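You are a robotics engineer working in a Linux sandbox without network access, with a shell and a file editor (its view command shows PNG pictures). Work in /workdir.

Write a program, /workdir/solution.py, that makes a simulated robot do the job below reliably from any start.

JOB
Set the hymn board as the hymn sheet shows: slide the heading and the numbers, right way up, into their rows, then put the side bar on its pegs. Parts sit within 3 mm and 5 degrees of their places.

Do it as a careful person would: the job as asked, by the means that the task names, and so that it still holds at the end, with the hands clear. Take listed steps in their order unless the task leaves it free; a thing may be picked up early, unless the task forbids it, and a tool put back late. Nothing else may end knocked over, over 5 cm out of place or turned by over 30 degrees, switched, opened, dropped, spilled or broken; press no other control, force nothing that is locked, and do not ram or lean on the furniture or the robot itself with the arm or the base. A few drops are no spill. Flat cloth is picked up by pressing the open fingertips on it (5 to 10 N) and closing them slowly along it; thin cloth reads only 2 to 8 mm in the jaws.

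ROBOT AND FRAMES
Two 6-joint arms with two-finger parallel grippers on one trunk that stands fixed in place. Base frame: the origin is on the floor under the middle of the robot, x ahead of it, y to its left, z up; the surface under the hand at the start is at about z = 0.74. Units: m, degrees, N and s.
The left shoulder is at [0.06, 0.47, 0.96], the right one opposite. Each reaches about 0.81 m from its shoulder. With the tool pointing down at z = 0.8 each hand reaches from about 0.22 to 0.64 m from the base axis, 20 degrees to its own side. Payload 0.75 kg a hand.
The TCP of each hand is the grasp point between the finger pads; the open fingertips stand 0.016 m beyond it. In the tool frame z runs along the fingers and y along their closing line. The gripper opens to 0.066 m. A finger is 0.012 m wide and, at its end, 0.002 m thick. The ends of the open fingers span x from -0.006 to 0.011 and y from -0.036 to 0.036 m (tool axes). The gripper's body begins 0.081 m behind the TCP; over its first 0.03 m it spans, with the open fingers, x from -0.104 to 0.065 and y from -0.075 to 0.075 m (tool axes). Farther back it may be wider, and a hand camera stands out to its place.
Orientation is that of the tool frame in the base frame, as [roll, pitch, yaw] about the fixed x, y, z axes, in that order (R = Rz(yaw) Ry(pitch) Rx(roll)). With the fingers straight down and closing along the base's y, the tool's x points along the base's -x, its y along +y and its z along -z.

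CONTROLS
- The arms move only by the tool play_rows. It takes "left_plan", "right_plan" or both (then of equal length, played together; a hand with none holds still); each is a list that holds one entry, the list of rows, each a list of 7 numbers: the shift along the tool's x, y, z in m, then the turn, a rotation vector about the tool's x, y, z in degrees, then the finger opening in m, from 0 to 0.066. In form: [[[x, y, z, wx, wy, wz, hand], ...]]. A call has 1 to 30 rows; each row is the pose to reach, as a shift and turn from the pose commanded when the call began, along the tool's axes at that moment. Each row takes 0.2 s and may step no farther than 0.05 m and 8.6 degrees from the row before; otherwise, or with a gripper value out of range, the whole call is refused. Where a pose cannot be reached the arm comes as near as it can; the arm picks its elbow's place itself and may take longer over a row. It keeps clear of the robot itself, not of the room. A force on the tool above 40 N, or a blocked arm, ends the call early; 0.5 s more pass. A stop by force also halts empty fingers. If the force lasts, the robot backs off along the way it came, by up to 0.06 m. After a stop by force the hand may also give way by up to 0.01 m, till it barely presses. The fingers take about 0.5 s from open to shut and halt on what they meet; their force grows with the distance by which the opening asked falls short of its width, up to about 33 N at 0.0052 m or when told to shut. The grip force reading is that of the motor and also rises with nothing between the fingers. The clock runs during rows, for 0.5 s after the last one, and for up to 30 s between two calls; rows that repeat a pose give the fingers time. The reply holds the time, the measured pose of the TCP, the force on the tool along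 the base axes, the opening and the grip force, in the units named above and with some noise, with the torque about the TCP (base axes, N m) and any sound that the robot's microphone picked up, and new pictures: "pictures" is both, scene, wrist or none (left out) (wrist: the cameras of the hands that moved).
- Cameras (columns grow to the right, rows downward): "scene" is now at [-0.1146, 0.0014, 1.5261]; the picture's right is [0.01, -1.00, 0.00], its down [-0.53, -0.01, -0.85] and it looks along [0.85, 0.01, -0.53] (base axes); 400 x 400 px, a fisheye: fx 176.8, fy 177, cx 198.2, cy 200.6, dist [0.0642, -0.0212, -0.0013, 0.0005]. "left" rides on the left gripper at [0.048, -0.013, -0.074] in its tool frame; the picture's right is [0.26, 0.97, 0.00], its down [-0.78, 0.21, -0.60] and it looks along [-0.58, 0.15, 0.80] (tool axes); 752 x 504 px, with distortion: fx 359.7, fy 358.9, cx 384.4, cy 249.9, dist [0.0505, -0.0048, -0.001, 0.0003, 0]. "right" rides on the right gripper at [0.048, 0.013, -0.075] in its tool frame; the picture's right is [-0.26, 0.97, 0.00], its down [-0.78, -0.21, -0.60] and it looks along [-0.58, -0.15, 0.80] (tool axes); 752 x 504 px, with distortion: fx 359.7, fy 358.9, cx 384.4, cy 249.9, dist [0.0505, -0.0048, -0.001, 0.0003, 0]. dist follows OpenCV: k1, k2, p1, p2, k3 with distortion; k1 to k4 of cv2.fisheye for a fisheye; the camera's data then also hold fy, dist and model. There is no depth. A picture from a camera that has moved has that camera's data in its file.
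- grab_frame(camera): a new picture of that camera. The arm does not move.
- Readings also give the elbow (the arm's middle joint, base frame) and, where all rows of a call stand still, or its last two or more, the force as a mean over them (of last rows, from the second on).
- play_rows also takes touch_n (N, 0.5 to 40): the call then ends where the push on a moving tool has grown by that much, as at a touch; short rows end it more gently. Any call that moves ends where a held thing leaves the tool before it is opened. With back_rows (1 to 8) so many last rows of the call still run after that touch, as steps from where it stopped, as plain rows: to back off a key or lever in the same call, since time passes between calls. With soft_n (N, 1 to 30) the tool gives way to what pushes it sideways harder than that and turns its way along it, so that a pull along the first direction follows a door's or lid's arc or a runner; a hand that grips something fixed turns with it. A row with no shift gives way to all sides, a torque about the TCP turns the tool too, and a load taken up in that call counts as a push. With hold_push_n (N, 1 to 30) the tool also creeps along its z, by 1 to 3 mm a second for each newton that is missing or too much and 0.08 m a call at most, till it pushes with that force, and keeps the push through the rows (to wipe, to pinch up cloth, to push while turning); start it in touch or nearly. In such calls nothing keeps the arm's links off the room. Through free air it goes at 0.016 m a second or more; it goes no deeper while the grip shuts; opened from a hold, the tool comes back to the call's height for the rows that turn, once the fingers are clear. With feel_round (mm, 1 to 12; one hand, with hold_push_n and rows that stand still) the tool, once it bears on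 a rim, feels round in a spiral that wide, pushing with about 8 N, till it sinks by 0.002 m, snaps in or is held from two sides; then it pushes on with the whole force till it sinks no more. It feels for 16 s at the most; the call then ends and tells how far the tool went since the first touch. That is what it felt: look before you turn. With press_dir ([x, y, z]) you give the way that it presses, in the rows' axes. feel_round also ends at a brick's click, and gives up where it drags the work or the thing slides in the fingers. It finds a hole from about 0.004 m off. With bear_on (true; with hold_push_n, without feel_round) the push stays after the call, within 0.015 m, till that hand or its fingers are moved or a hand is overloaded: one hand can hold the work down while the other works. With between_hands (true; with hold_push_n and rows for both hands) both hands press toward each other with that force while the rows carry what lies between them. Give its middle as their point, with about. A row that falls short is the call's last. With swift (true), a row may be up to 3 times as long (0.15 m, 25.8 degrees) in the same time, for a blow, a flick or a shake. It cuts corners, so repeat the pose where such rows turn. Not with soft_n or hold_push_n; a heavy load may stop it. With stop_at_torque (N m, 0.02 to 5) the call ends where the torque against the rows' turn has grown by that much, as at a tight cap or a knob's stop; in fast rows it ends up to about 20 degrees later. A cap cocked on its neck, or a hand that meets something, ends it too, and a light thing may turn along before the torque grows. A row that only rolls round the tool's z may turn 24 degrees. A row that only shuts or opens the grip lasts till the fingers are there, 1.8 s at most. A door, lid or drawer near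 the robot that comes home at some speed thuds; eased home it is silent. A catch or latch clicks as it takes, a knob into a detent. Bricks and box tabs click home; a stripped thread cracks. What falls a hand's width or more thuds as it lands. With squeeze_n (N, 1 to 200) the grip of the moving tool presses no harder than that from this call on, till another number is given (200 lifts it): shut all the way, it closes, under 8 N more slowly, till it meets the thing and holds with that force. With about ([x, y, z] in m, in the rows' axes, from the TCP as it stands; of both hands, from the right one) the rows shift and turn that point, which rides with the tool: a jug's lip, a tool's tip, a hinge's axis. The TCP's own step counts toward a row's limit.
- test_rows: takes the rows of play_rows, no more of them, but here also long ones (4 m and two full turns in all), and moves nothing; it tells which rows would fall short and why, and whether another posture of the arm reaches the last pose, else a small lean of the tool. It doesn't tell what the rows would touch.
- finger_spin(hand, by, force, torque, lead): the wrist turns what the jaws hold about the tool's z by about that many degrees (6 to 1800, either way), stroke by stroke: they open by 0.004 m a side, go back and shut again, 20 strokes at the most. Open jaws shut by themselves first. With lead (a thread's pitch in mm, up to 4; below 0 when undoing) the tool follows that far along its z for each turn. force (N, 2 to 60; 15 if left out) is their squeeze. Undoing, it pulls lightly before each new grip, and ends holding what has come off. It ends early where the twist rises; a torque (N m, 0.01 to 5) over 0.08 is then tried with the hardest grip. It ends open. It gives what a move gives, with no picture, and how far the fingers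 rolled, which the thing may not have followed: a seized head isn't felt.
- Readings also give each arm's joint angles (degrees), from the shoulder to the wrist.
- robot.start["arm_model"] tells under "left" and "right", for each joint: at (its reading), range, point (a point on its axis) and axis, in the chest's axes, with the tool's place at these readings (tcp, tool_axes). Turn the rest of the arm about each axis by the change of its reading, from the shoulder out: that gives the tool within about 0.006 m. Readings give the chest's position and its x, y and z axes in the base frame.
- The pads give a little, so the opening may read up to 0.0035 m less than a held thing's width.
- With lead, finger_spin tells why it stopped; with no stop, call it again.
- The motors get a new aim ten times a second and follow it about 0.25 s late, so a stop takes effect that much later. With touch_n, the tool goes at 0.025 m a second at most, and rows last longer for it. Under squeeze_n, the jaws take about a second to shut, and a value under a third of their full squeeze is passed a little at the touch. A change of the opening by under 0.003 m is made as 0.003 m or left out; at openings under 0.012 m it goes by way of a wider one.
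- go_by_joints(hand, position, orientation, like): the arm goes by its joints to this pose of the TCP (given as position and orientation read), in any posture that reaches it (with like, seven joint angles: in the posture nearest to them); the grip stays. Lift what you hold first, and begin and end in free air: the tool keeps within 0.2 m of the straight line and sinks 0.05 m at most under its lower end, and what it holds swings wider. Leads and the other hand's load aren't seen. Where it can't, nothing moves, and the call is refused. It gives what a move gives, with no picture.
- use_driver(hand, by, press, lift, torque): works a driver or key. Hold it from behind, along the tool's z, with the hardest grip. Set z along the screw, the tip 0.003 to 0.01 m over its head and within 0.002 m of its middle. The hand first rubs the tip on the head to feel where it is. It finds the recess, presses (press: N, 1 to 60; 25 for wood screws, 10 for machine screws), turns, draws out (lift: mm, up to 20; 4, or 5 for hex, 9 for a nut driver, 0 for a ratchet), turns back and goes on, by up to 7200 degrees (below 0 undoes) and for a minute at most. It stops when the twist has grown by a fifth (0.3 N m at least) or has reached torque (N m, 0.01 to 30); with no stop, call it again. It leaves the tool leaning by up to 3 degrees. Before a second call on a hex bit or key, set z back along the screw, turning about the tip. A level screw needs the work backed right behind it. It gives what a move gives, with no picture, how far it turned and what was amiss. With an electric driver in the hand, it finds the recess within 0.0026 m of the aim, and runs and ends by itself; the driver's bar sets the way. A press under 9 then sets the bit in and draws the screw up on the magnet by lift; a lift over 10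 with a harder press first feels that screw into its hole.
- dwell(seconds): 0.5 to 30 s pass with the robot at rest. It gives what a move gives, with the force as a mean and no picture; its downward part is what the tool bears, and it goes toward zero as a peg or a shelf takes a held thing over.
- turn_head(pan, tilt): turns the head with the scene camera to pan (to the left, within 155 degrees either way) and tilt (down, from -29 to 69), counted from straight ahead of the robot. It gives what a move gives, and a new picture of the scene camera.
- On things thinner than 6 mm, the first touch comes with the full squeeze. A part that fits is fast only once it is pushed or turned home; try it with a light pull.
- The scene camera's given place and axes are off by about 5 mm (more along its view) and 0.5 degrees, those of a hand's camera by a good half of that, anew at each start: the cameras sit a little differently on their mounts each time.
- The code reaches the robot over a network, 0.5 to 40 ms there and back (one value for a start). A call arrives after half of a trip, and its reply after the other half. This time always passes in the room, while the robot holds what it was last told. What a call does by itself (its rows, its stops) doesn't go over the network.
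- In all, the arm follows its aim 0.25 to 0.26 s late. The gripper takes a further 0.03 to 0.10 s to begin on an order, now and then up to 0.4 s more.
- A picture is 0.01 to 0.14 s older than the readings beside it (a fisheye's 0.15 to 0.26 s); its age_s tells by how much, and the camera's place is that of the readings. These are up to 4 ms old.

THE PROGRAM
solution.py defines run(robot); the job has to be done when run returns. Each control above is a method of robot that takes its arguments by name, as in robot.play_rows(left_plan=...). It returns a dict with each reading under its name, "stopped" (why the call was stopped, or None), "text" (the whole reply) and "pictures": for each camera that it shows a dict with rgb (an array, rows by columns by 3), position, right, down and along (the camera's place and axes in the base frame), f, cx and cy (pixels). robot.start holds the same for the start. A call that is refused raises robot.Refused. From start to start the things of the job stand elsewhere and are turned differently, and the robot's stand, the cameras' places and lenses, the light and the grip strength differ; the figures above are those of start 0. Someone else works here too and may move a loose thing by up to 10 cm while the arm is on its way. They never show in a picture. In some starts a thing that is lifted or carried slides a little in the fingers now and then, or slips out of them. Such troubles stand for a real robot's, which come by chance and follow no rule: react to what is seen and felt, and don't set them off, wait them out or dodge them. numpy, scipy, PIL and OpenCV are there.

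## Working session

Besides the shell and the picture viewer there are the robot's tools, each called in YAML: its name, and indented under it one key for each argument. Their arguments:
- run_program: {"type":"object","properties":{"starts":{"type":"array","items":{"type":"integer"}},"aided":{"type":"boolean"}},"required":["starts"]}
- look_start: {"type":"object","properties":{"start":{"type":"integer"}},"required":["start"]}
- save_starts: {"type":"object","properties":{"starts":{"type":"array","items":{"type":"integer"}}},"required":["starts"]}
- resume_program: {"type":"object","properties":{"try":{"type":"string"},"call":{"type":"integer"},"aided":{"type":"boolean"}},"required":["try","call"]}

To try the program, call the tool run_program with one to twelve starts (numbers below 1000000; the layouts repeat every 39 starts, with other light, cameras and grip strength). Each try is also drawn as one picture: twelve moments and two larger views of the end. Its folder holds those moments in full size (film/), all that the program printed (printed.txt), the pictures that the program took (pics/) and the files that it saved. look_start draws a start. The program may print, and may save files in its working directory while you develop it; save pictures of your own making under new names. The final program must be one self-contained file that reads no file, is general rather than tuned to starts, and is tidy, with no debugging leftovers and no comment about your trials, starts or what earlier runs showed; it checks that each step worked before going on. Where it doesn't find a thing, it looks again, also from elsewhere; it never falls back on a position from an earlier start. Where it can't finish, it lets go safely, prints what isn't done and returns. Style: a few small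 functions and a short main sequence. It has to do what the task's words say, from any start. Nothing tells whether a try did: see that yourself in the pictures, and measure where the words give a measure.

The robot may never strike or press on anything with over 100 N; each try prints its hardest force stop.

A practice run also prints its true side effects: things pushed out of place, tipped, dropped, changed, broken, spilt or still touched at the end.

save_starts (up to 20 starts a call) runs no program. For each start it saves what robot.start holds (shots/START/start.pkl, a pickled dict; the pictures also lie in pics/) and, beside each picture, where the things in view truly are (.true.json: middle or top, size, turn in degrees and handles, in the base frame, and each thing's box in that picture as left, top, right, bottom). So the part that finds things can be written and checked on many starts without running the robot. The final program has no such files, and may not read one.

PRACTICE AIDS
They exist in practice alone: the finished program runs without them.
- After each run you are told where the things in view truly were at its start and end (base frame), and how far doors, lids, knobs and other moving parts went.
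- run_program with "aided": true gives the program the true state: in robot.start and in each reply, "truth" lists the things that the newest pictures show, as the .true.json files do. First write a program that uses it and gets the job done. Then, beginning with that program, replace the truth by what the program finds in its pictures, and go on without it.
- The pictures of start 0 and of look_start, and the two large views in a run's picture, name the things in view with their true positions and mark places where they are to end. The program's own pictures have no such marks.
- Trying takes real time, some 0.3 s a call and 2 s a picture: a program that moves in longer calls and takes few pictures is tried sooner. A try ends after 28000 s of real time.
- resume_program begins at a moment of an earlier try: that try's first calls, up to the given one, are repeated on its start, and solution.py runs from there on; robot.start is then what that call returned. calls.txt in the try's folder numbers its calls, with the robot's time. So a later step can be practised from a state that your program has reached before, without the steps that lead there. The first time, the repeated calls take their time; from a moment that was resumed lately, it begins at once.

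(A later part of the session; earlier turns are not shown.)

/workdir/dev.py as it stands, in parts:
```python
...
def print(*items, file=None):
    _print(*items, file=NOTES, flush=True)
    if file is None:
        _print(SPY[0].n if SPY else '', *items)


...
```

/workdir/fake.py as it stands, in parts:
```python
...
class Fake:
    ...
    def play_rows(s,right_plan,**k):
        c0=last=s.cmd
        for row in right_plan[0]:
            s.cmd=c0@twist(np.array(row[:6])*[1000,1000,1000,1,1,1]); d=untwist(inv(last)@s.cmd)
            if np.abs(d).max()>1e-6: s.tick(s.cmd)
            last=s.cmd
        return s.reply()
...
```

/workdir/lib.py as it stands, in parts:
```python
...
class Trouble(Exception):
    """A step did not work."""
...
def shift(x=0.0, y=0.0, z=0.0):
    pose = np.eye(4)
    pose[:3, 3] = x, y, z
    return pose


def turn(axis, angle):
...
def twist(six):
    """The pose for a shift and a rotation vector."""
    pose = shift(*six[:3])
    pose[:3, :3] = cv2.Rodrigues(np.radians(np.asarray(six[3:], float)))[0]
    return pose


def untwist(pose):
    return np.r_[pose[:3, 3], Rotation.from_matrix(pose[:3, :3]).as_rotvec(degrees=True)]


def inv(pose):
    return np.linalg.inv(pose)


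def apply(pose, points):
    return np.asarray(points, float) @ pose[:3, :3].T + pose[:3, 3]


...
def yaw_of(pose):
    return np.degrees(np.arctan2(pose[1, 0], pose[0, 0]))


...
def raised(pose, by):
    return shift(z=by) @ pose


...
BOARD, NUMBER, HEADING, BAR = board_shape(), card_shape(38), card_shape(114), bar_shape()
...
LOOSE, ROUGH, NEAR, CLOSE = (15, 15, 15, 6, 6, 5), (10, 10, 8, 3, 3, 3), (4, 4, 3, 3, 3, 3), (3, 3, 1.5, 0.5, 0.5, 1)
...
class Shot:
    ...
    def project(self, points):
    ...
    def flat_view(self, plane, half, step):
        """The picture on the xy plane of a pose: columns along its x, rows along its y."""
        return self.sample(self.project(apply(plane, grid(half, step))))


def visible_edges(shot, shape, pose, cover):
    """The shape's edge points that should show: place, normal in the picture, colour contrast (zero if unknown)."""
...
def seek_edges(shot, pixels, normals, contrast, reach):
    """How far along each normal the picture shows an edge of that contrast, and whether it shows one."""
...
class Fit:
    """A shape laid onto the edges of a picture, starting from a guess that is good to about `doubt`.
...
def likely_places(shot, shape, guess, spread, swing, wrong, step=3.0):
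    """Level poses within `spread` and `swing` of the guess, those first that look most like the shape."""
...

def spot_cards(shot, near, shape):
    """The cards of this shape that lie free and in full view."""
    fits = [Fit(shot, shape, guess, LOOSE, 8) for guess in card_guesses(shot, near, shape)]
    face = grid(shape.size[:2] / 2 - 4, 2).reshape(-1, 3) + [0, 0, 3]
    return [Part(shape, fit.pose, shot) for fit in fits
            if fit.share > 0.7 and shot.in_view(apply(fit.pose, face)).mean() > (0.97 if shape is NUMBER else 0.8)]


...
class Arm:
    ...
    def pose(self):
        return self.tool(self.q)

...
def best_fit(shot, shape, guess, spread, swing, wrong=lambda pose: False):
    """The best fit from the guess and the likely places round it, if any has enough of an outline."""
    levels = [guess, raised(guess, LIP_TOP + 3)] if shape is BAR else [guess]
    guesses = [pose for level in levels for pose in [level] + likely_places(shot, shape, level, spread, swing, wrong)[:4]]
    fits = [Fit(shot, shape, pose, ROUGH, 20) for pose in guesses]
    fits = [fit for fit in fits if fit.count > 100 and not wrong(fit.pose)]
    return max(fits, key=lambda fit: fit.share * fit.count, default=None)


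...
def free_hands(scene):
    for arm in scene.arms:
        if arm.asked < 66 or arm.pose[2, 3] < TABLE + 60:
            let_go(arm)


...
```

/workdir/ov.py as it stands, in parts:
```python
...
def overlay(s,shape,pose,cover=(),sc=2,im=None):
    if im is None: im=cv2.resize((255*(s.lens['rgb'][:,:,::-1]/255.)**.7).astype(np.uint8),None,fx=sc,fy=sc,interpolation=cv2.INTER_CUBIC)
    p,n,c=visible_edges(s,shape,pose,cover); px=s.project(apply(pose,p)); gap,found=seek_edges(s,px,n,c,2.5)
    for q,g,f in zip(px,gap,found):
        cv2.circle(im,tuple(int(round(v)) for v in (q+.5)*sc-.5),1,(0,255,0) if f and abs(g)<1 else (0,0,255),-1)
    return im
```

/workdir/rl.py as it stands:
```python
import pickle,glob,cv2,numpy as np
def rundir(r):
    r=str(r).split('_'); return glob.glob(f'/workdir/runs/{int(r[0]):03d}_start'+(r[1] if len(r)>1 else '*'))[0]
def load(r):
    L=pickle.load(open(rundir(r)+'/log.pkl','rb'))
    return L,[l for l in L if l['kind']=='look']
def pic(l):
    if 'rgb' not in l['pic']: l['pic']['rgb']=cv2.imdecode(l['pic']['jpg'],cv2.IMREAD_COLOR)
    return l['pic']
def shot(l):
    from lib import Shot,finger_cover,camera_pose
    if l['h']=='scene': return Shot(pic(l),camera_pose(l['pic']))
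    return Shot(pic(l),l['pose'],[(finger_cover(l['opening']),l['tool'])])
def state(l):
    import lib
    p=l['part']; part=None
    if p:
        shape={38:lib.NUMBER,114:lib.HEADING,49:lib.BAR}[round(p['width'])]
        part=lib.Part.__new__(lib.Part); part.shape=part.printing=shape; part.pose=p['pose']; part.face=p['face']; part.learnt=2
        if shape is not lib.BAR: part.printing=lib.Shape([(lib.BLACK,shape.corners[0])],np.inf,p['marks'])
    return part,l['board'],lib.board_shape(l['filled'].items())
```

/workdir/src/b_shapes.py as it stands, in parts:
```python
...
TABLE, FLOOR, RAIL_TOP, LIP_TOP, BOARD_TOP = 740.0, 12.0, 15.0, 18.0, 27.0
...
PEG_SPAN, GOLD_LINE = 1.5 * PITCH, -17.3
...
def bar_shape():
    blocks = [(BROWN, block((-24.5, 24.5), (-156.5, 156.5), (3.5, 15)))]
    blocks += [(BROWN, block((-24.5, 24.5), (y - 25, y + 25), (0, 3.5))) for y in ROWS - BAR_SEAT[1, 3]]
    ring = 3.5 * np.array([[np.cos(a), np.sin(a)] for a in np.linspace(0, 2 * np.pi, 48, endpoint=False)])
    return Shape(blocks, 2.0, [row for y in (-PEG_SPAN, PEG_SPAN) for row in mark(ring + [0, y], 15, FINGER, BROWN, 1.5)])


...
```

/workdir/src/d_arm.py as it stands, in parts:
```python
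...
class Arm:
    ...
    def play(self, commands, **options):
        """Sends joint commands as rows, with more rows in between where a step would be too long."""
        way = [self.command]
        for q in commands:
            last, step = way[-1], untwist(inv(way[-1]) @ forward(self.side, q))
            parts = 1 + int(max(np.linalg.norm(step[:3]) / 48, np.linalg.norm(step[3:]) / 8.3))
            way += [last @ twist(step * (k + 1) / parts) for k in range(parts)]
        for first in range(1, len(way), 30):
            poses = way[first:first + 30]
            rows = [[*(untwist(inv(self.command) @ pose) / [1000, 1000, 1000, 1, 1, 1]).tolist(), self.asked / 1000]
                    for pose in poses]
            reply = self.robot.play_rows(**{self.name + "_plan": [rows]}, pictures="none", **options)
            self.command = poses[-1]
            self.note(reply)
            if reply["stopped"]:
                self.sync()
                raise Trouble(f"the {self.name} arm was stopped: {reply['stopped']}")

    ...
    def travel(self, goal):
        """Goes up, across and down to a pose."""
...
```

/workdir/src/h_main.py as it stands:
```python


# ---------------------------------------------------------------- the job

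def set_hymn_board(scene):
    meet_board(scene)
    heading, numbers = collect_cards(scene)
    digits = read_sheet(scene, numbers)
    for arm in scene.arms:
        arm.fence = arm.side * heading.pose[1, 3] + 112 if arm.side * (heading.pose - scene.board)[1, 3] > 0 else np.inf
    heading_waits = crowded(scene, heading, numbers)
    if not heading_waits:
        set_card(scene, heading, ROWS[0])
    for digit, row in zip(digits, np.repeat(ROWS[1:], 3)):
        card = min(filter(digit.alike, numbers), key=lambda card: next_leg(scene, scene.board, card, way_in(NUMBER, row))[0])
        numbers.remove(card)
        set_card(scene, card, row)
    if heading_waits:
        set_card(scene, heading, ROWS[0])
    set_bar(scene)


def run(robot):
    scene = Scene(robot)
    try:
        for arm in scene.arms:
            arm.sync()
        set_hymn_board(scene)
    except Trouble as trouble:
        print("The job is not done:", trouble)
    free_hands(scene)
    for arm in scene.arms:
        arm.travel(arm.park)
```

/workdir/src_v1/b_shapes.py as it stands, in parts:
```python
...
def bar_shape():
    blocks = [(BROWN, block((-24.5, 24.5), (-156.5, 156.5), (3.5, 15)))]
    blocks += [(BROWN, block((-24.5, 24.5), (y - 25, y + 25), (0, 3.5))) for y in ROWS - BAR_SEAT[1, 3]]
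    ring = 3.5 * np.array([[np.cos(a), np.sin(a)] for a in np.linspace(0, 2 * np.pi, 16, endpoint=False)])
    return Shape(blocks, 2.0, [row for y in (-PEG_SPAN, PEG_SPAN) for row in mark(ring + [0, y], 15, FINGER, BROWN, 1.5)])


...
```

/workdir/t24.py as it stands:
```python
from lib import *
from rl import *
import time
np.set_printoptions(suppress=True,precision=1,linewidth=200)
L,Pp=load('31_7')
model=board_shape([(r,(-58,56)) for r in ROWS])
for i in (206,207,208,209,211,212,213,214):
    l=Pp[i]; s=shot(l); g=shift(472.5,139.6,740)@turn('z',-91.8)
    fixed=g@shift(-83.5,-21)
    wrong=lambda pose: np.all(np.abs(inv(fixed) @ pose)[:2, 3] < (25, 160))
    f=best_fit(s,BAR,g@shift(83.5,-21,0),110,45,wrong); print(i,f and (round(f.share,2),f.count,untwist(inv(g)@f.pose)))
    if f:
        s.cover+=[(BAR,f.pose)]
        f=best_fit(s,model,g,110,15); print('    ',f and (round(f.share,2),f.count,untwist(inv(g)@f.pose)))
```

```bash
cd /workdir && cat ov.py; cat > t25.py <<'E'
from lib import *
from rl import *
np.set_printoptions(suppress=True,precision=1,linewidth=200)
L,Pp=load('31_7')
ims=[]
for i in (213,):
    l=Pp[i]; s=shot(l); g=shift(472.5,139.6,740)@turn('z',-91.8)
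    fixed=g@shift(-83.5,-21)
    wrong=lambda pose: np.all(np.abs(inv(fixed) @ pose)[:2, 3] < (25, 160))
    for lev in (0,21):
      for p in likely_places(s,BAR,g@shift(83.5,-21,lev),110,45,wrong)[:4]:
        f=Fit(s,BAR,p,ROUGH,20); print(lev,untwist(inv(g)@p),round(f.share,2),f.count,untwist(inv(g)@f.pose))
    for p in (twist([52.9,-28.5,-6.9,-.9,.9,1.9]),twist([95,-9.9,22.7,-2.4,.6,.9])):
        f=Fit(s,BAR,g@p,ROUGH,8); print(f.share,f.count,untwist(inv(g)@f.pose))
        im=cv2.resize(l['pic']['rgb'][:,:,::-1].copy(),None,fx=2,fy=2)
        pts,n,c=visible_edges(s,BAR,f.pose,())
        px=s.project(apply(f.pose,pts)); gap,found=seek_edges(s,px,n,c,2.5)
        for q,ok in zip(px,found&(abs(gap)<1)): cv2.circle(im,tuple((q*2+.5).round().astype(int)),1,(0,255,0) if ok else (0,0,255),-1)
        ims.append(im[:900,700:1350])
cv2.imwrite('v/a.png',np.hstack(ims))
E
python3 t25.py
```

```text
import cv2,numpy as np
from lib import *
def overlay(s,shape,pose,cover=(),sc=2,im=None):
    if im is None: im=cv2.resize((255*(s.lens['rgb'][:,:,::-1]/255.)**.7).astype(np.uint8),None,fx=sc,fy=sc,interpolation=cv2.INTER_CUBIC)
    p,n,c=visible_edges(s,shape,pose,cover); px=s.project(apply(pose,p)); gap,found=seek_edges(s,px,n,c,2.5)
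    for q,g,f in zip(px,gap,found):
        cv2.circle(im,tuple(int(round(v)) for v in (q+.5)*sc-.5),1,(0,255,0) if f and abs(g)<1 else (0,0,255),-1)
    return im
0 [ 56.5 -24.    0.    0.    0.   -0. ] 0.48 229 [ 52.9 -28.5  -6.9  -0.9   0.9   1.9]
0 [ 86.7 -23.8   0.    0.    0.    3. ] 0.24 104 [ 96.5 -26.4  -7.7  -1.3   0.8   2.6]
0 [56.5 15.   0.   0.   0.  -0. ] 0.46 199 [52.2  9.7 -8.1 -3.  -1.1  1.1]
0 [84.6 15.1  0.   0.   0.   3. ] 0.22 84 [89.7 18.8  1.9 -1.9  0.4  2.9]
21 [ 53.5 -15.   21.    0.    0.   -0. ] 0.22 98 [ 52.  -17.6  20.9   3.5  -0.    0.4]
21 [ 80.  -12.2  21.    0.    0.    3. ] 0.31 122 [87.4 -9.6 18.8 -1.9  1.5  5.3]
21 [ 67.6 -18.2  21.    0.    0.   12. ] 0.24 96 [ 67.6 -15.8  24.3  -0.4  -0.3  13.4]
21 [ 75.3 -16.2  21.    0.    0.  -12. ] 0.2 87 [ 75.1  -8.5  22.6  -1.1  -0.2 -13. ]
0.4572025052192067 219 [ 52.8 -29.   -6.7  -0.4   1.2   2. ]
0.5221674876847291 212 [96.6 -7.8 19.8 -1.7 -1.1  1.3]
```

View /workdir/v/a.png

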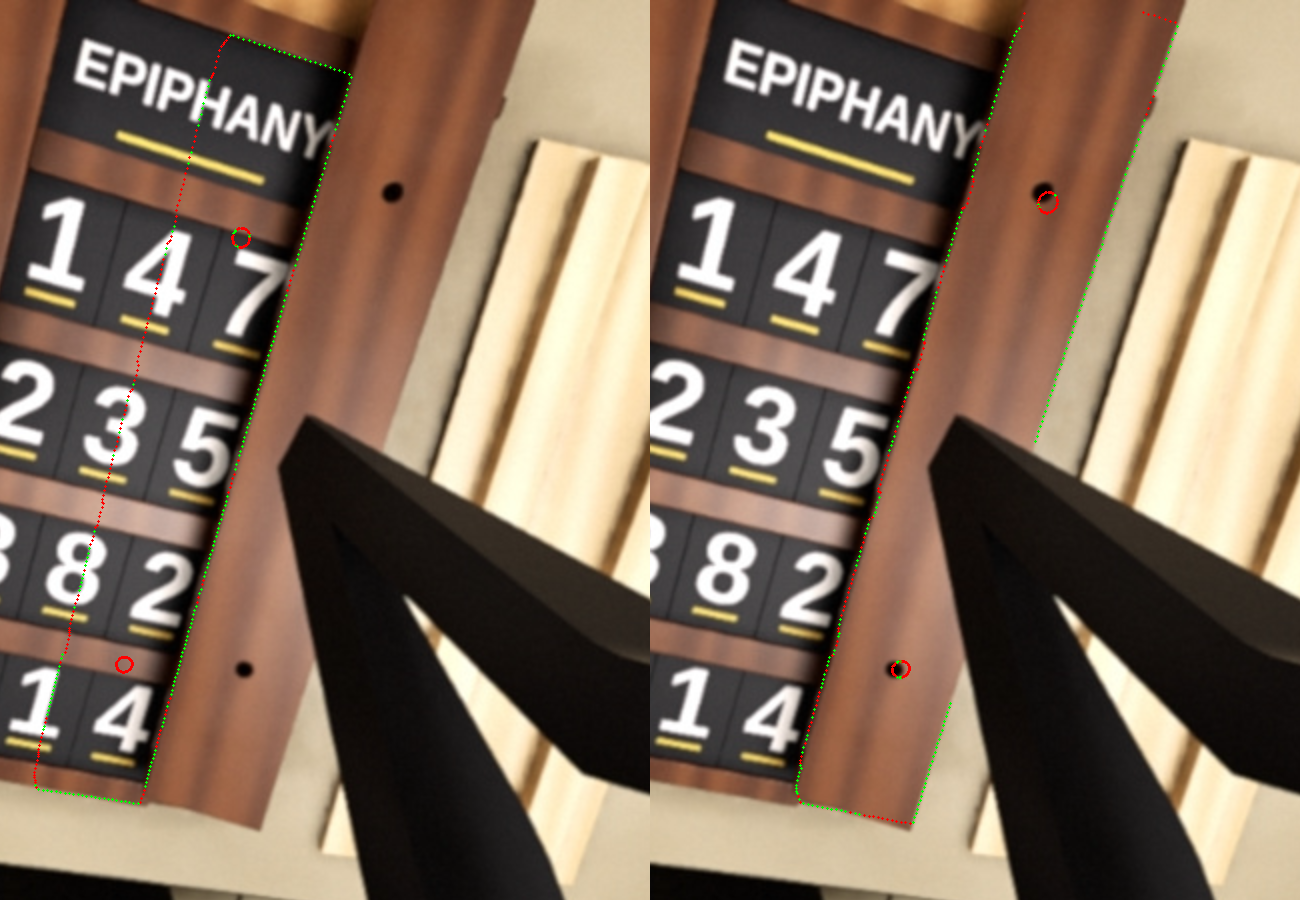

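```bash
cd /workdir && python3 - <<'E'
p='src/b_shapes.py'; s=open(p).read()
s=s.replace("np.linspace(0, 2 * np.pi, 48, endpoint=False)","np.linspace(0, 2 * np.pi, 16, endpoint=False)")
open(p,'w').write(s)
p='src/e_survey.py'; s=open(p).read()
s=s.replace("""    levels = [guess, raised(guess, LIP_TOP + 3)] if shape is BAR else [guess]
    guesses = [pose for level in levels for pose in [level] + likely_places(shot, shape, level, spread, swing, wrong)[:4]]
""","""    guesses = [guess] + likely_places(shot, shape, guess, spread, swing, wrong)[:4]
    if shape is BAR:
        guesses += bar_guesses(shot, guess[:3, 3])
""")
open(p,'w').write(s)
p='src/c_see.py'; s=open(p).read()
s=s.replace('''def spot_cards(shot, near, shape):''','''def bar_guesses(shot, near):
    """Poses for the side bar on pairs of dark spots in brown wood that lie about as far apart as its holes."""
    plane, eye = shift(*near[:2], TABLE + RAIL_TOP), shot.pose[:3, 3]
    view = shot.flat_view(plane, (260, 260), 1.0)
    around = cv2.morphologyEx(view, cv2.MORPH_CLOSE, cv2.getStructuringElement(cv2.MORPH_ELLIPSE, (15, 15)))
    dark = (view[..., 0] < 0.55 * around[..., 0]) & (around[..., 0] > 1.25 * around[..., 1])
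    _, _, boxes, middles = cv2.connectedComponentsWithStats(dark.astype(np.uint8))
    spots = [apply(plane, [*middle - 260, 0]) for box, middle in zip(boxes, middles) if box[4] > 15 and max(box[2:4]) < 14]
    pairs = [(a, b, 2 * PEG_SPAN / np.linalg.norm(b - a)) for a, b in itertools.combinations(spots, 2)]
    return [shift(*eye + scale * ((a + b) / 2 - eye)) @ turn("z", np.degrees(np.arctan2(*(b - a)[1::-1])) - 90)
            @ shift(z=-BAR.size[2]) for a, b, scale in pairs if 0.82 < scale < 1.06]


def spot_cards(shot, near, shape):''')
open(p,'w').write(s)
E
./build.sh dev.py; python3 t24.py; cat > t26.py <<'E'
from lib import *
from rl import *
np.set_printoptions(suppress=True,precision=1,linewidth=200)
L,Pp=load('31_7')
for i in (122,125,126):
    l=Pp[i]; s=shot(l); print(i,[np.r_[p[:3,3],yaw_of(p)] for p in bar_guesses(s,np.array([470,400,740]))])
E
python3 t26.py
```

```text
206 (np.float64(0.59), np.int64(177), array([ 56.1, -14.1,  -6.4,  -2.3,  -0.9,   1. ]))
     (np.float64(0.31), np.int64(216), array([-8.6, -2.4,  3.5,  0.8, -1.6,  2.2]))
207 (np.float64(0.61), np.int64(211), array([ 55.3, -15.8,  -9.8,  -1.8,  -0.6,   1.5]))
     (np.float64(0.35), np.int64(278), array([-9.5, -3.2,  1.6, -0.1, -2.4,  2.3]))
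208 (np.float64(0.59), np.int64(235), array([ 52.6, -17.2,  -7. ,  -1.1,  -1.2,   1.8]))
     (np.float64(0.35), np.int64(299), array([22. , -2.1,  1.3,  0.1, -1.1,  1.1]))
209 (np.float64(0.58), np.int64(223), array([93.7, -8.4, 23.8, -1.8,  1.4,  1.4]))
     (np.float64(0.64), np.int64(374), array([18.1, -2.5,  0.5, -0.1, -1.1,  1. ]))
211 (np.float64(0.54), np.int64(166), array([ 57.1, -25.6,  -7.9,  -3.1,  -1.1,   0.6]))
     (np.float64(0.32), np.int64(219), array([-9. , -3. ,  3.7,  0.9, -0.9,  2.2]))
212 (np.float64(0.63), np.int64(214), array([ 54.9, -15.3,  -7.8,  -1.1,  -0.1,   1.7]))
     (np.float64(0.36), np.int64(287), array([-9.5, -3.1,  1.9,  0.1, -3.3,  2.3]))
213 (np.float64(0.54), np.int64(223), array([ 52.9, -28.6,  -6.8,  -0.8,   1. ,   1.9]))
     (np.float64(0.36), np.int64(310), array([22.5, -1.7,  1.4,  0. , -0.8,  1. ]))
214 (np.float64(0.69), np.int64(264), array([94.1, -8.2, 23.1, -2.3,  2.6,  1.1]))
     (np.float64(0.6), np.int64(361), array([17.7, -2.4,  1.6,  0.1, -0.6,  0.9]))
122 [array([351.7, 289.3, 771.7,  71.8]), array([468.5, 466.1, 739.3,  83. ]), array([339.3, 556.7, 778.5,  31.2])]
125 [array([459.9, 164.9, 776.1, -77.1]), array([467.4, 165.1, 751.3, -76. ])]
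126 [array([362.4, 300.2, 784.7,  73.5]), array([468.6, 466.4, 739.4,  83.3])]
```

```bash
cd /workdir && cat > t26.py <<'E'
from lib import *
from rl import *
from ov import overlay
np.set_printoptions(suppress=True,precision=1,linewidth=200)
L,Pp=load('31_7');g=shift(472.5,139.6,740)@turn('z',-91.8)
for i in (206,212,213):
    l=Pp[i]; s=shot(l); print(i,[untwist(inv(g)@p) for p in bar_guesses(s,(g@shift(83,-21))[:3,3])])
    for p in bar_guesses(s,(g@shift(83,-21))[:3,3]):
        for d,r in ((ROUGH,20),(NEAR,6)):
            f=Fit(s,BAR,p,d,r); print('   ',round(f.share,2),f.count,untwist(inv(g)@f.pose))
im=overlay(s,BAR,p); cv2.imwrite('v/a.png',im[:900,700:1350])
E
python3 t26.py
```

```text
206 []
212 [array([ 84.9, -16. ,  43.6,   0. ,   0. ,   4.7]), array([ 76. ,  -6.2,  23.4,   0. ,   0. , 172.4]), array([ 36.2,  10.9,  21.2,   0. ,   0. , 144.6]), array([ 23.5,   7. ,  36.9,   0. ,   0. , 141.2]), array([  3.9, -13.4,  57.5,   0. ,   0. ,  29.1]), array([16.5, 14.4,  2.5,  0. ,  0. , 32.5])]
    0.56 138 [ 89.1 -14.5  32.5   4.1   2.6   5.2]
    0.49 119 [ 83.2 -17.9  42.2   5.6   3.1   6.3]
    0.25 81 [ 74.5  -3.9  18.5   0.9  -2.  170.8]
    0.27 85 [ 75.   -6.1  24.9  -0.3   1.9 171.8]
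    0.19 70 [ 34.7  12.1  22.5   0.6  -0.2 144.9]
    0.19 71 [ 36.5  11.4  20.8   0.3   0.3 144.9]
    0.2 71 [ 21.7   7.9  36.4  -0.6  -0.3 142.4]
    0.21 75 [ 22.9   7.1  36.7  -0.1  -0.7 141.3]
    0.21 47 [ 4.7 -9.  57.9 -0.2 -0.5 29.8]
    0.21 51 [  4.8 -13.6  57.1   0.3   0.   29.4]
    0.21 53 [16.  17.3  3.4  0.1 -0.1 29.2]
    0.23 61 [16.5 13.8  1.5  1.1  0.7 33.4]
213 [array([91.1, -7.3, 25. ,  0. ,  0. ,  2.2]), array([65.4,  0.5, 49.7,  0. ,  0. , 10.6]), array([ 59. ,  14.5,  -7.4,   0. ,   0. , 151.4]), array([ 40.5,  23.1,  -1.8,   0. ,   0. , 163.3])]
    0.58 198 [96.2 -7.5 20.5 -1.2  1.3  1.6]
    0.51 170 [94.  -6.7 24.2 -0.6 -1.3  2. ]
    0.16 47 [64.8  1.1 51.   2.5 -0.6 10.5]
    0.22 65 [64.2 -0.3 50.5  1.1  1.1 10.9]
    0.17 70 [ 56.7  13.3  -4.8   0.5  -1.8 151.5]
    0.16 64 [ 58.2  13.9  -5.6  -1.1   1.2 151.1]
    0.2 73 [ 35.7  19.   -6.9  -0.3   0.7 163.9]
    0.22 80 [ 40.8  23.7  -0.4   0.6   0.  163.7]
```

View /workdir/v/a.png

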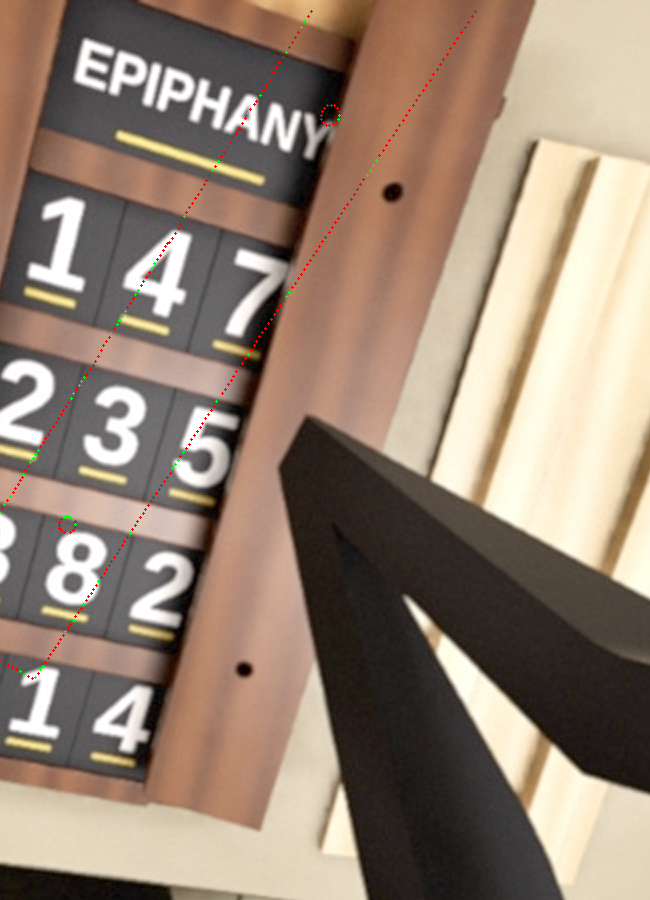

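```bash
cd /workdir && cat > t26.py <<'E'
from lib import *
from rl import *
np.set_printoptions(suppress=True,precision=1,linewidth=200)
L,Pp=load('31_7');g=shift(472.5,139.6,740)@turn('z',-91.8)
fixed=g@shift(-83.5,-21)
wrong=lambda pose: np.all(np.abs(inv(fixed) @ pose)[:2, 3] < (25, 160))
for i in (206,207,208,209,211,212,213,214):
    l=Pp[i]; s=shot(l)
    for name,G in (('holes',bar_guesses(s,(g@shift(83,-21))[:3,3])),('likely',likely_places(s,BAR,g@shift(83.5,-21,21),110,45,wrong)[:4])):
        F=[Fit(s,BAR,p@turn('y',r),(10,10,8,3,10,3),20) for p in G for r in (0,-14,14)]
        f=max(F,key=lambda f:f.share*f.count,default=None)
        if f: print(i,name,round(f.share,2),f.count,untwist(inv(g)@f.pose))
E
python3 t26.py
```

```text
206 likely 0.61 177 [-10.5 -17.3  19.7   0.3  -8.2   0.8]
207 holes 0.78 193 [84.8 -8.5 40.  -0.9 13.9  1.9]
207 likely 0.62 205 [-10.2 -18.2  16.8  -2.7  -7.2   0.6]
208 holes 0.8 255 [ 98.   -9.   20.7  -0.2 -19.1   2. ]
208 likely 0.31 98 [ 87.1  -7.9  23.3  -0.6 -15.9   5.5]
209 holes 0.87 318 [ 95.6  -7.   24.1  -0.6 -16.    2. ]
209 likely 0.85 313 [ 95.6  -7.   23.9  -0.5 -15.6   2. ]
211 holes 0.24 75 [ 29.4  20.3 -10.5  22.3  -5.8 152.4]
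211 likely 0.6 175 [-10.4 -19.2  16.8   0.7  -1.2   0.9]
212 holes 0.81 200 [88.  -9.5 34.9 -1.1 11.5  1.7]
212 likely 0.64 212 [-10.4 -18.7  16.   -1.6  -0.5   0.5]
213 holes 0.65 223 [97.2 -8.2 19.6 -2.1 -8.4  1.2]
213 likely 0.29 94 [ 87.3  -8.   22.8  -0.6 -15.6   5.5]
214 holes 0.81 297 [ 95.6  -7.1  24.2  -0.6 -16.5   2. ]
214 likely 0.82 300 [ 95.6  -7.1  24.1  -0.5 -16.    2. ]
```

```bash
cd /workdir && python3 - <<'E'
p='src/e_survey.py'; s=open(p).read()
s=s.replace("""        guesses += bar_guesses(shot, guess[:3, 3])
""","""        guesses += [pose @ turn("y", roll) for pose in bar_guesses(shot, guess[:3, 3]) for roll in (0, -15, 15)]
""")
open(p,'w').write(s)
p='src/d_arm.py'; s=open(p).read()
s=s.replace("""            reply = self.robot.play_rows(**{self.name + "_plan": [rows]}, pictures="none", **options)
""","""            try:
                reply = self.robot.play_rows(**{self.name + "_plan": [rows]}, pictures="none", **options)
            except self.robot.Refused as refusal:
                raise Trouble(f"the {self.name} arm's move was refused: {refusal}")
""")
open(p,'w').write(s)
p='src/h_main.py'; s=open(p).read()
s=s.replace("""    free_hands(scene)
    for arm in scene.arms:
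        arm.travel(arm.park)
""","""    try:
        free_hands(scene)
        for arm in scene.arms:
            arm.travel(arm.park)
    except Trouble as trouble:
        print("The hands are not parked:", trouble)
""")
open(p,'w').write(s)
E
./build.sh dev.py; python3 t24.py; python3 lay.py | head -42
```

```text
206 (np.float64(0.82), np.int64(151), array([  86.3,   -4.2,   37.1,  -17.7,   -1.8, -177.5]))
     (np.float64(0.39), np.int64(233), array([-9.1, -2.5,  3.5,  0.5,  1.1,  2.3]))
207 (np.float64(0.79), np.int64(190), array([84.4, -7.9, 40.8, -0.9, 14.2,  1.9]))
     (np.float64(0.8), np.int64(436), array([23. , -2.5,  0.4, -0.3, -0.7,  0.8]))
208 (np.float64(0.8), np.int64(260), array([ 98.6,  -9.9,  19. ,  -0.4, -17.4,   2. ]))
     (np.float64(0.56), np.int64(272), array([21.4, -2.2,  1.4,  0.2, -1.2,  1.3]))
209 (np.float64(0.84), np.int64(309), array([ 95.7,  -7. ,  24. ,  -0.6, -16.1,   2. ]))
     (np.float64(0.63), np.int64(379), array([18.1, -2.5,  0.4, -0.1, -1.2,  1.1]))
211 (np.float64(0.54), np.int64(166), array([ 57.1, -25.6,  -7.9,  -3.1,  -1.1,   0.6]))
     (np.float64(0.32), np.int64(219), array([-9. , -3. ,  3.7,  0.9, -0.9,  2.2]))
212 (np.float64(0.81), np.int64(197), array([85.7, -8.3, 38.8, -1. , 13.1,  1.8]))
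     (np.float64(0.76), np.int64(410), array([23.1, -2.4,  0.7, -0.1, -0.6,  0.8]))
213 (np.float64(0.79), np.int64(261), array([ 98.8,  -9.7,  19.1,  -0.5, -17.3,   1.9]))
     (np.float64(0.59), np.int64(299), array([22.6, -2. ,  1.8,  0.3, -0.6,  0.9]))
214 (np.float64(0.81), np.int64(296), array([ 95.6,  -7.1,  24.2,  -0.6, -16.3,   2. ]))
     (np.float64(0.6), np.int64(371), array([17.6, -2.5,  0.5, -0.2, -1.2,  1.1]))
0 B (448, 61, -98) bar (406, 461, 85) H (541, -154, -88) rests (476, -155, -89) []
1 B (431, 46, -84) bar (438, 387, -91) H (490, -228, -102) rests (412, 264, -87) []
2 B (524, -62, -86) bar (564, 336, -105) H (579, -300, -86) rests (521, 163, -95) []
3 B (391, 27, -89) bar (362, 383, 75) H (450, -270, -96) rests (374, 229, -91) []
4 B (434, 39, -87) bar (408, 419, -101) H (499, -176, -84) rests (433, -182, -85) []
5 B (529, 98, 95) bar (575, 463, -84) H (617, -123, -83) rests (511, 333, -89) []
6 B (436, 141, -88) bar (482, 542, -90) H (530, -80, -96) rests (467, 377, -90) []
7 B (457, 115, -90) bar (459, 458, -98) H (485, -97, -88) rests (403, 318, -91) []
8 B (449, -48, -84) bar (449, 351, -101) H (517, -282, -77) rests (430, 178, -94) []
9 B (583, 61, -90) bar (621, 403, -95) H (635, -180, -74) rests [('folded teal t-shirt',)]
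10 B (469, 50, -89) bar (481, 455, 87) H (543, -190, -71) rests (465, 248, -91) []
11 B (483, -60, -92) bar (483, 337, -104) H (601, -315, -101) rests (505, 161, -90) []
12 B (456, -28, -92) bar (402, 370, 78) H (530, -285, -79) rests (465, -296, -80) []
13 B (550, -44, -86) bar (523, 367, -86) H (634, -288, -88) rests (564, 219, -101) []
14 B (500, 154, -83) bar (508, 554, 93) H (605, -99, -89) rests (479, 375, -90) []
15 B (451, -50, -87) bar (432, 355, 83) H (470, -277, -87) rests (405, -279, -88) []
16 B (558, 122, -89) bar (579, 494, -93) H (609, -148, -103) rests (545, -132, -104) []
17 B (432, 58, 86) bar (405, 483, -88) H (512, -191, -99) rests (444, 313, -88) []
18 B (431, 67, -89) bar (418, 448, -93) H (520, -168, -82) rests (454, -176, -83) []
19 B (438, 112, -95) bar (427, 512, 91) H (573, -103, -89) rests (416, 332, -87) []
20 B (535, 46, -85) bar (569, 434, -77) H (617, -209, -93) rests (533, 278, -91) []
21 B (479, 58, -85) bar (482, 459, 86) H (532, -213, -88) rests (466, -213, -89) []
22 B (453, -24, -89) bar (427, 390, -111) H (494, -251, -95) rests (429, -244, -96) []
23 B (500, 7, -89) bar (504, 390, -94) H (576, -252, -80) rests (471, 224, -84) []
24 B (372, 61, -87) bar (378, 421, 90) H (446, -216, -104) rests (402, 262, -89) []
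25 B (434, 7, -84) bar (472, 402, 105) H (498, -249, -87) rests (433, -252, -88) []
26 B (527, 18, -90) bar (548, 391, -104) H (603, -261, -101) rests (561, 225, -88) []
27 B (529, 108, -84) bar (534, 457, -84) H (618, -169, -108) rests (512, 333, -90) []
28 B (526, 43, -90) bar (537, 393, -102) H (579, -218, -100) rests (515, -205, -101) []
29 B (454, 120, -87) bar (404, 509, -73) H (506, -149, -97) rests (409, 336, -88) []
30 B (550, 117, -89) bar (542, 452, -90) H (641, -151, -106) rests (509, 325, -87) []
31 B (494, -23, -91) bar (450, 330, -101) H (582, -275, -85) rests (516, -280, -86) []
32 B (526, 95, -86) bar (576, 475, -104) H (604, -150, -97) rests (557, 313, -94) []
33 B (501, 70, -89) bar (450, 439, -108) H (544, -130, -85) rests (478, -135, -86) []
34 B (477, 22, -86) bar (527, 392, -84) H (575, -229, -76) rests (463, 235, -89) []
35 B (417, 151, -90) bar (409, 506, -85) H (503, -60, -94) rests (465, 364, -83) []
36 B (447, -12, -91) bar (449, 380, -103) H (527, -259, -102) rests (473, 217, -90) []
37 B (474, 63, -92) bar (455, 441, -107) H (558, -210, -95) rests (502, 279, -86) []
38 B (549, -4, -92) bar (570, 398, 75) H (575, -205, -88) rests (534, 242, -88) []
```

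run_program:
  starts: [0,2,5,7,9,17]

```text
start 0: the program ran to its end; ended at 1038 s after 516 calls; force stops 0; side effects: none; picture: runs/032_start0/film.png
truly, at the start (base frame, m): hymn board middle [0.448, 0.061, 0.754], turned -98.0 degrees; side bar middle [0.406, 0.461, 0.747], turned 85.0 degrees; number card middle [0.377, 0.265, 0.754], turned -87.0 degrees; number card middle [0.459, 0.333, 0.754], turned -91.0 degrees; number card middle [0.459, 0.265, 0.754], turned -91.0 degrees; number card middle [0.295, 0.333, 0.754], turned -92.0 degrees; number card middle [0.541, 0.333, 0.754], turned -89.0 degrees; number card middle [0.353, -0.191, 0.754], turned -91.0 degrees; number card middle [0.295, 0.265, 0.754], turned -90.0 degrees; number card middle [0.435, -0.19, 0.754], turned -88.0 degrees; number card middle [0.377, 0.333, 0.754], turned -90.0 degrees; number card middle [0.541, 0.265, 0.754], turned -91.0 degrees; number card middle [0.352, -0.123, 0.754], turned -89.0 degrees; number card middle [0.434, -0.122, 0.754], turned -87.0 degrees; heading card middle [0.541, -0.154, 0.754], turned -88.0 degrees; card rest middle [0.476, -0.155, 0.746], turned -89.0 degrees
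truly, at the end (base frame, m): hymn board middle [0.453, 0.063, 0.754], turned -99.0 degrees; side bar middle [0.419, -0.016, 0.759], turned 81.0 degrees; number card middle [0.312, 0.086, 0.754], turned -99.0 degrees; number card middle [0.306, 0.048, 0.754], turned -99.0 degrees; number card middle [0.487, 0.02, 0.754], turned -99.0 degrees; number card middle [0.366, 0.039, 0.754], turned -99.0 degrees; number card middle [0.433, 0.067, 0.754], turned -99.0 degrees; number card middle [0.318, 0.124, 0.754], turned -99.0 degrees; number card middle [0.378, 0.114, 0.754], turned -99.0 degrees; number card middle [0.372, 0.076, 0.754], turned -99.0 degrees; number card middle [0.438, 0.105, 0.754], turned -99.0 degrees; number card middle [0.427, 0.03, 0.754], turned -99.0 degrees; number card middle [0.498, 0.095, 0.754], turned -99.0 degrees; number card middle [0.493, 0.058, 0.754], turned -99.0 degrees; heading card middle [0.553, 0.048, 0.754], turned -99.0 degrees; brass keeper middle [0.297, -0.465, 0.748], turned -98.0 degrees

start 2: the program ran to its end; ended at 2335 s after 1210 calls; force stops 0; side effects: none; picture: runs/032_start2/film.png
truly, at the start (base frame, m): hymn board middle [0.524, -0.062, 0.754], turned -86.0 degrees; side bar middle [0.564, 0.336, 0.747], turned -105.0 degrees; number card middle [0.478, 0.132, 0.754], turned -92.0 degrees; number card middle [0.565, 0.193, 0.754], turned -95.0 degrees; number card middle [0.559, 0.125, 0.754], turned -96.0 degrees; number card middle [0.401, 0.206, 0.754], turned -97.0 degrees; number card middle [0.646, 0.187, 0.754], turned -93.0 degrees; number card middle [0.392, -0.343, 0.754], turned -90.0 degrees; number card middle [0.396, 0.138, 0.754], turned -94.0 degrees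; number card middle [0.474, -0.339, 0.754], turned -87.0 degrees; number card middle [0.483, 0.2, 0.754], turned -95.0 degrees; number card middle [0.641, 0.119, 0.754], turned -96.0 degrees; number card middle [0.389, -0.275, 0.754], turned -87.0 degrees; number card middle [0.471, -0.271, 0.754], turned -86.0 degrees; heading card middle [0.579, -0.3, 0.754], turned -86.0 degrees; card rest middle [0.521, 0.163, 0.746], turned -95.0 degrees
truly, at the end (base frame, m): hymn board middle [0.525, -0.061, 0.754], turned -86.0 degrees; side bar middle [0.564, 0.336, 0.747], turned -105.0 degrees; number card middle [0.5, 0.152, 0.746], turned -92.0 degrees; number card middle [0.585, 0.181, 0.754], turned -95.0 degrees; number card middle [0.446, -0.104, 0.754], turned -86.0 degrees; number card middle [0.44, -0.028, 0.754], turned -86.0 degrees; number card middle [0.507, -0.1, 0.754], turned -86.0 degrees; number card middle [0.504, -0.062, 0.754], turned -86.0 degrees; number card middle [0.443, -0.066, 0.754], turned -86.0 degrees; number card middle [0.501, -0.024, 0.754], turned -86.0 degrees; number card middle [0.385, -0.104, 0.754], turned -86.0 degrees; number card middle [0.561, -0.019, 0.754], turned -86.0 degrees; number card middle [0.565, -0.057, 0.754], turned -86.0 degrees; heading card middle [0.579, -0.3, 0.754], turned -86.0 degrees; brass keeper middle [0.397, -0.49, 0.748], turned -82.0 degrees; folded teal t-shirt middle [0.508, 0.543, 0.791], turned -90.0 degrees
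203 trying again: the left arm was stopped: stopped in row 9 (left hand): the held thing left the tool; the commanded pose is now the measured one
263 trying again: the fingers missed the part
292 trying again: the fingers missed the part
321 trying again: the fingers missed the part
350 trying again: the fingers missed the part
749 trying again: a part is not where it was
774 trying again: the fingers missed the part
801 trying again: the fingers missed the part
828 trying again: the fingers missed the part
855 trying again: the fingers missed the part
882 trying again: the fingers missed the part
909 trying again: the fingers missed the part
936 trying again: the fingers missed the part
963 trying again: the fingers missed the part
990 trying again: the fingers missed the part
1017 trying again: the fingers missed the part
1044 trying again: the fingers missed the part
1071 trying again: the fingers missed the part
1098 trying again: the fingers missed the part
1125 trying again: the fingers missed the part
1152 trying again: the fingers missed the part
1179 trying again: the fingers missed the part
1206 trying again: the fingers missed the part
1206 The job is not done: a card could not be set

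start 5: the program ran to its end; ended at 2379 s after 1201 calls; force stops 0; side effects: none; picture: runs/032_start5/film.png
truly, at the start (base frame, m): hymn board middle [0.529, 0.098, 0.754], turned 95.0 degrees; side bar middle [0.575, 0.463, 0.747], turned -84.0 degrees; number card middle [0.47, 0.298, 0.754], turned -87.0 degrees; number card middle [0.551, 0.367, 0.754], turned -90.0 degrees; number card middle [0.552, 0.299, 0.754], turned -90.0 degrees; number card middle [0.387, 0.365, 0.754], turned -91.0 degrees; number card middle [0.633, 0.369, 0.754], turned -88.0 degrees; number card middle [0.433, -0.177, 0.754], turned -86.0 degrees; number card middle [0.388, 0.297, 0.754], turned -89.0 degrees; number card middle [0.515, -0.168, 0.754], turned -83.0 degrees; number card middle [0.469, 0.366, 0.754], turned -89.0 degrees; number card middle [0.634, 0.301, 0.754], turned -90.0 degrees; number card middle [0.426, -0.11, 0.754], turned -84.0 degrees; number card middle [0.507, -0.101, 0.754], turned -82.0 degrees; heading card middle [0.617, -0.123, 0.754], turned -83.0 degrees; card rest middle [0.511, 0.333, 0.746], turned -89.0 degrees
truly, at the end (base frame, m): hymn board middle [0.532, 0.098, 0.754], turned 93.0 degrees; side bar middle [0.548, 0.182, 0.759], turned -87.0 degrees; number card middle [0.495, 0.057, 0.754], turned 93.0 degrees; number card middle [0.492, 0.095, 0.754], turned 93.0 degrees; number card middle [0.489, 0.133, 0.754], turned 93.0 degrees; number card middle [0.555, 0.061, 0.754], turned 93.0 degrees; number card middle [0.616, 0.064, 0.754], turned 93.0 degrees; number card middle [0.677, 0.068, 0.754], turned 93.0 degrees; number card middle [0.553, 0.099, 0.754], turned 93.0 degrees; number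 card middle [0.614, 0.102, 0.754], turned 93.0 degrees; number card middle [0.612, 0.14, 0.754], turned 93.0 degrees; number card middle [0.551, 0.137, 0.754], turned 93.0 degrees; number card middle [0.675, 0.106, 0.754], turned 93.0 degrees; number card middle [0.672, 0.144, 0.754], turned 93.0 degrees; heading card middle [0.432, 0.092, 0.754], turned 93.0 degrees; brass keeper middle [0.397, -0.415, 0.748], turned -98.0 degrees
577 trying again: the fingers missed the part
809 trying again: the part does not go in
820 trying again: a part is not where it was
938 trying again: the part does not go in
1031 trying again: the part does not go in
1131 trying again: the part does not go in

start 7: the program ran to its end; ended at 1003 s after 278 calls; force stops 0; side effects: none; picture: runs/032_start7/film.png
truly, at the start (base frame, m): hymn board middle [0.457, 0.115, 0.754], turned -90.0 degrees; side bar middle [0.459, 0.458, 0.747], turned -98.0 degrees; number card middle [0.362, 0.284, 0.754], turned -88.0 degrees; number card middle [0.445, 0.351, 0.754], turned -91.0 degrees; number card middle [0.444, 0.283, 0.754], turned -92.0 degrees; number card middle [0.281, 0.353, 0.754], turned -93.0 degrees; number card middle [0.527, 0.35, 0.754], turned -89.0 degrees; number card middle [0.297, -0.136, 0.754], turned -91.0 degrees; number card middle [0.28, 0.285, 0.754], turned -90.0 degrees; number card middle [0.379, -0.134, 0.754], turned -88.0 degrees; number card middle [0.363, 0.352, 0.754], turned -91.0 degrees; number card middle [0.526, 0.282, 0.754], turned -92.0 degrees; number card middle [0.296, -0.068, 0.754], turned -89.0 degrees; number card middle [0.378, -0.066, 0.754], turned -87.0 degrees; heading card middle [0.485, -0.097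, 0.754], turned -88.0 degrees; card rest middle [0.403, 0.318, 0.746], turned -91.0 degrees
truly, at the end (base frame, m): hymn board middle [0.373, 0.111, 0.754], turned -87.0 degrees; side bar middle [0.459, 0.458, 0.747], turned -98.0 degrees; number card middle [0.362, 0.284, 0.754], turned -88.0 degrees; number card middle [0.445, 0.351, 0.754], turned -91.0 degrees; number card middle [0.444, 0.283, 0.754], turned -92.0 degrees; number card middle [0.281, 0.353, 0.754], turned -93.0 degrees; number card middle [0.527, 0.35, 0.754], turned -89.0 degrees; number card middle [0.297, -0.136, 0.754], turned -91.0 degrees; number card middle [0.28, 0.285, 0.754], turned -90.0 degrees; number card middle [0.379, -0.134, 0.754], turned -88.0 degrees; number card middle [0.363, 0.352, 0.754], turned -91.0 degrees; number card middle [0.526, 0.282, 0.754], turned -92.0 degrees; number card middle [0.296, -0.068, 0.754], turned -89.0 degrees; number card middle [0.378, -0.066, 0.754], turned -87.0 degrees; heading card middle [0.485, -0.097, 0.754], turned -88.0 degrees; ticket drum middle [0.471, -0.375, 0.795], turned 180.0 degrees
65 trying again: a part is not where it was
76 trying again: a part is not where it was
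89 trying again: a part is not where it was
100 trying again: a part is not where it was
113 trying again: a part is not where it was
126 trying again: a part is not where it was
139 trying again: a part is not where it was
152 trying again: a part is not where it was
165 trying again: a part is not where it was
176 trying again: a part is not where it was
189 trying again: a part is not where it was
200 trying again: a part is not where it was
213 trying again: a part is not where it was
226 trying again: a part is not where it was
239 trying again: a part is not where it was
252 trying again: a part is not where it was
265 trying again: a part is not where it was
276 trying again: a part is not where it was
276 The job is not done: a card could not be set

start 9: the program ran to its end; ended at 507 s after 153 calls; force stops 0; side effects: none; picture: runs/032_start9/film.png
truly, at the start (base frame, m): hymn board middle [0.583, 0.061, 0.754], turned -90.0 degrees; side bar middle [0.621, 0.403, 0.747], turned -95.0 degrees; number card middle [0.552, 0.229, 0.754], turned -82.0 degrees; number card middle [0.628, 0.304, 0.754], turned -85.0 degrees; number card middle [0.634, 0.236, 0.754], turned -86.0 degrees; number card middle [0.464, 0.289, 0.754], turned -87.0 degrees; number card middle [0.709, 0.312, 0.754], turned -84.0 degrees; number card middle [0.461, -0.261, 0.754], turned -77.0 degrees; number card middle [0.471, 0.221, 0.754], turned -84.0 degrees; number card middle [0.54, -0.24, 0.754], turned -74.0 degrees; number card middle [0.546, 0.297, 0.754], turned -85.0 degrees; number card middle [0.716, 0.244, 0.754], turned -86.0 degrees; number card middle [0.444, -0.196, 0.754], turned -75.0 degrees; number card middle [0.523, -0.174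, 0.754], turned -73.0 degrees; heading card middle [0.635, -0.18, 0.754], turned -74.0 degrees; folded teal t-shirt middle [0.558, 0.643, 0.791], turned -90.0 degrees
truly, at the end (base frame, m): hymn board middle [0.583, 0.061, 0.754], turned -90.0 degrees; side bar middle [0.621, 0.403, 0.747], turned -95.0 degrees; number card middle [0.552, 0.229, 0.754], turned -82.0 degrees; number card middle [0.628, 0.304, 0.754], turned -85.0 degrees; number card middle [0.634, 0.236, 0.754], turned -86.0 degrees; number card middle [0.464, 0.289, 0.754], turned -87.0 degrees; number card middle [0.709, 0.312, 0.754], turned -84.0 degrees; number card middle [0.461, -0.261, 0.754], turned -77.0 degrees; number card middle [0.471, 0.221, 0.754], turned -84.0 degrees; number card middle [0.54, -0.24, 0.754], turned -74.0 degrees; number card middle [0.546, 0.297, 0.754], turned -85.0 degrees; number card middle [0.716, 0.244, 0.754], turned -86.0 degrees; number card middle [0.444, -0.196, 0.754], turned -75.0 degrees; number card middle [0.523, -0.174, 0.754], turned -73.0 degrees; heading card middle [0.635, -0.18, 0.754], turned -74.0 degrees; brass keeper middle [0.447, -0.465, 0.748], turned -98.0 degrees
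50 trying again: no hand can shift the board
56 trying again: no hand can shift the board
62 trying again: no hand can bring the part to its place
68 trying again: no hand can shift the board
74 trying again: no hand can shift the board
80 trying again: no hand can shift the board
86 trying again: no hand can bring the part to its place
92 trying again: no hand can shift the board
98 trying again: no hand can shift the board
104 trying again: no hand can shift the board
110 trying again: no hand can shift the board
116 trying again: no hand can bring the part to its place
122 trying again: no hand can bring the part to its place
128 trying again: no hand can bring the part to its place
134 trying again: no hand can shift the board
140 trying again: no hand can shift the board
146 trying again: no hand can shift the board
152 trying again: no hand can shift the board
152 The job is not done: a card could not be set

start 17: the program ran to its end; ended at 1656 s after 816 calls; force stops 0; side effects: none; picture: runs/032_start17/film.png
truly, at the start (base frame, m): hymn board middle [0.432, 0.058, 0.754], turned 86.0 degrees; side bar middle [0.405, 0.483, 0.747], turned -88.0 degrees; number card middle [0.404, 0.277, 0.754], turned -85.0 degrees; number card middle [0.483, 0.348, 0.754], turned -89.0 degrees; number card middle [0.486, 0.28, 0.754], turned -89.0 degrees; number card middle [0.319, 0.342, 0.754], turned -90.0 degrees; number card middle [0.565, 0.351, 0.754], turned -87.0 degrees; number card middle [0.32, -0.191, 0.754], turned -102.0 degrees; number card middle [0.322, 0.274, 0.754], turned -88.0 degrees; number card middle [0.401, -0.205, 0.754], turned -100.0 degrees; number card middle [0.401, 0.345, 0.754], turned -88.0 degrees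; number card middle [0.568, 0.283, 0.754], turned -89.0 degrees; number card middle [0.332, -0.124, 0.754], turned -100.0 degrees; number card middle [0.413, -0.138, 0.754], turned -99.0 degrees; heading card middle [0.512, -0.191, 0.754], turned -99.0 degrees; card rest middle [0.444, 0.313, 0.746], turned -88.0 degrees
truly, at the end (base frame, m): hymn board middle [0.431, 0.059, 0.754], turned 87.0 degrees; side bar middle [0.456, 0.141, 0.759], turned -93.0 degrees; number card middle [0.39, 0.022, 0.754], turned 87.0 degrees; number card middle [0.392, 0.06, 0.754], turned 87.0 degrees; number card middle [0.394, 0.098, 0.754], turned 87.0 degrees; number card middle [0.451, 0.019, 0.754], turned 87.0 degrees; number card middle [0.512, 0.016, 0.754], turned 87.0 degrees; number card middle [0.573, 0.013, 0.754], turned 87.0 degrees; number card middle [0.453, 0.057, 0.754], turned 87.0 degrees; number card middle [0.513, 0.054, 0.754], turned 87.0 degrees; number card middle [0.515, 0.092, 0.754], turned 87.0 degrees; number card middle [0.454, 0.095, 0.754], turned 87.0 degrees; number card middle [0.574, 0.051, 0.754], turned 87.0 degrees; number card middle [0.576, 0.089, 0.754], turned 87.0 degrees; heading card middle [0.331, 0.063, 0.754], turned 87.0 degrees; brass keeper middle [0.297, -0.465, 0.748], turned -98.0 degrees
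751 trying again: the part does not go in
```

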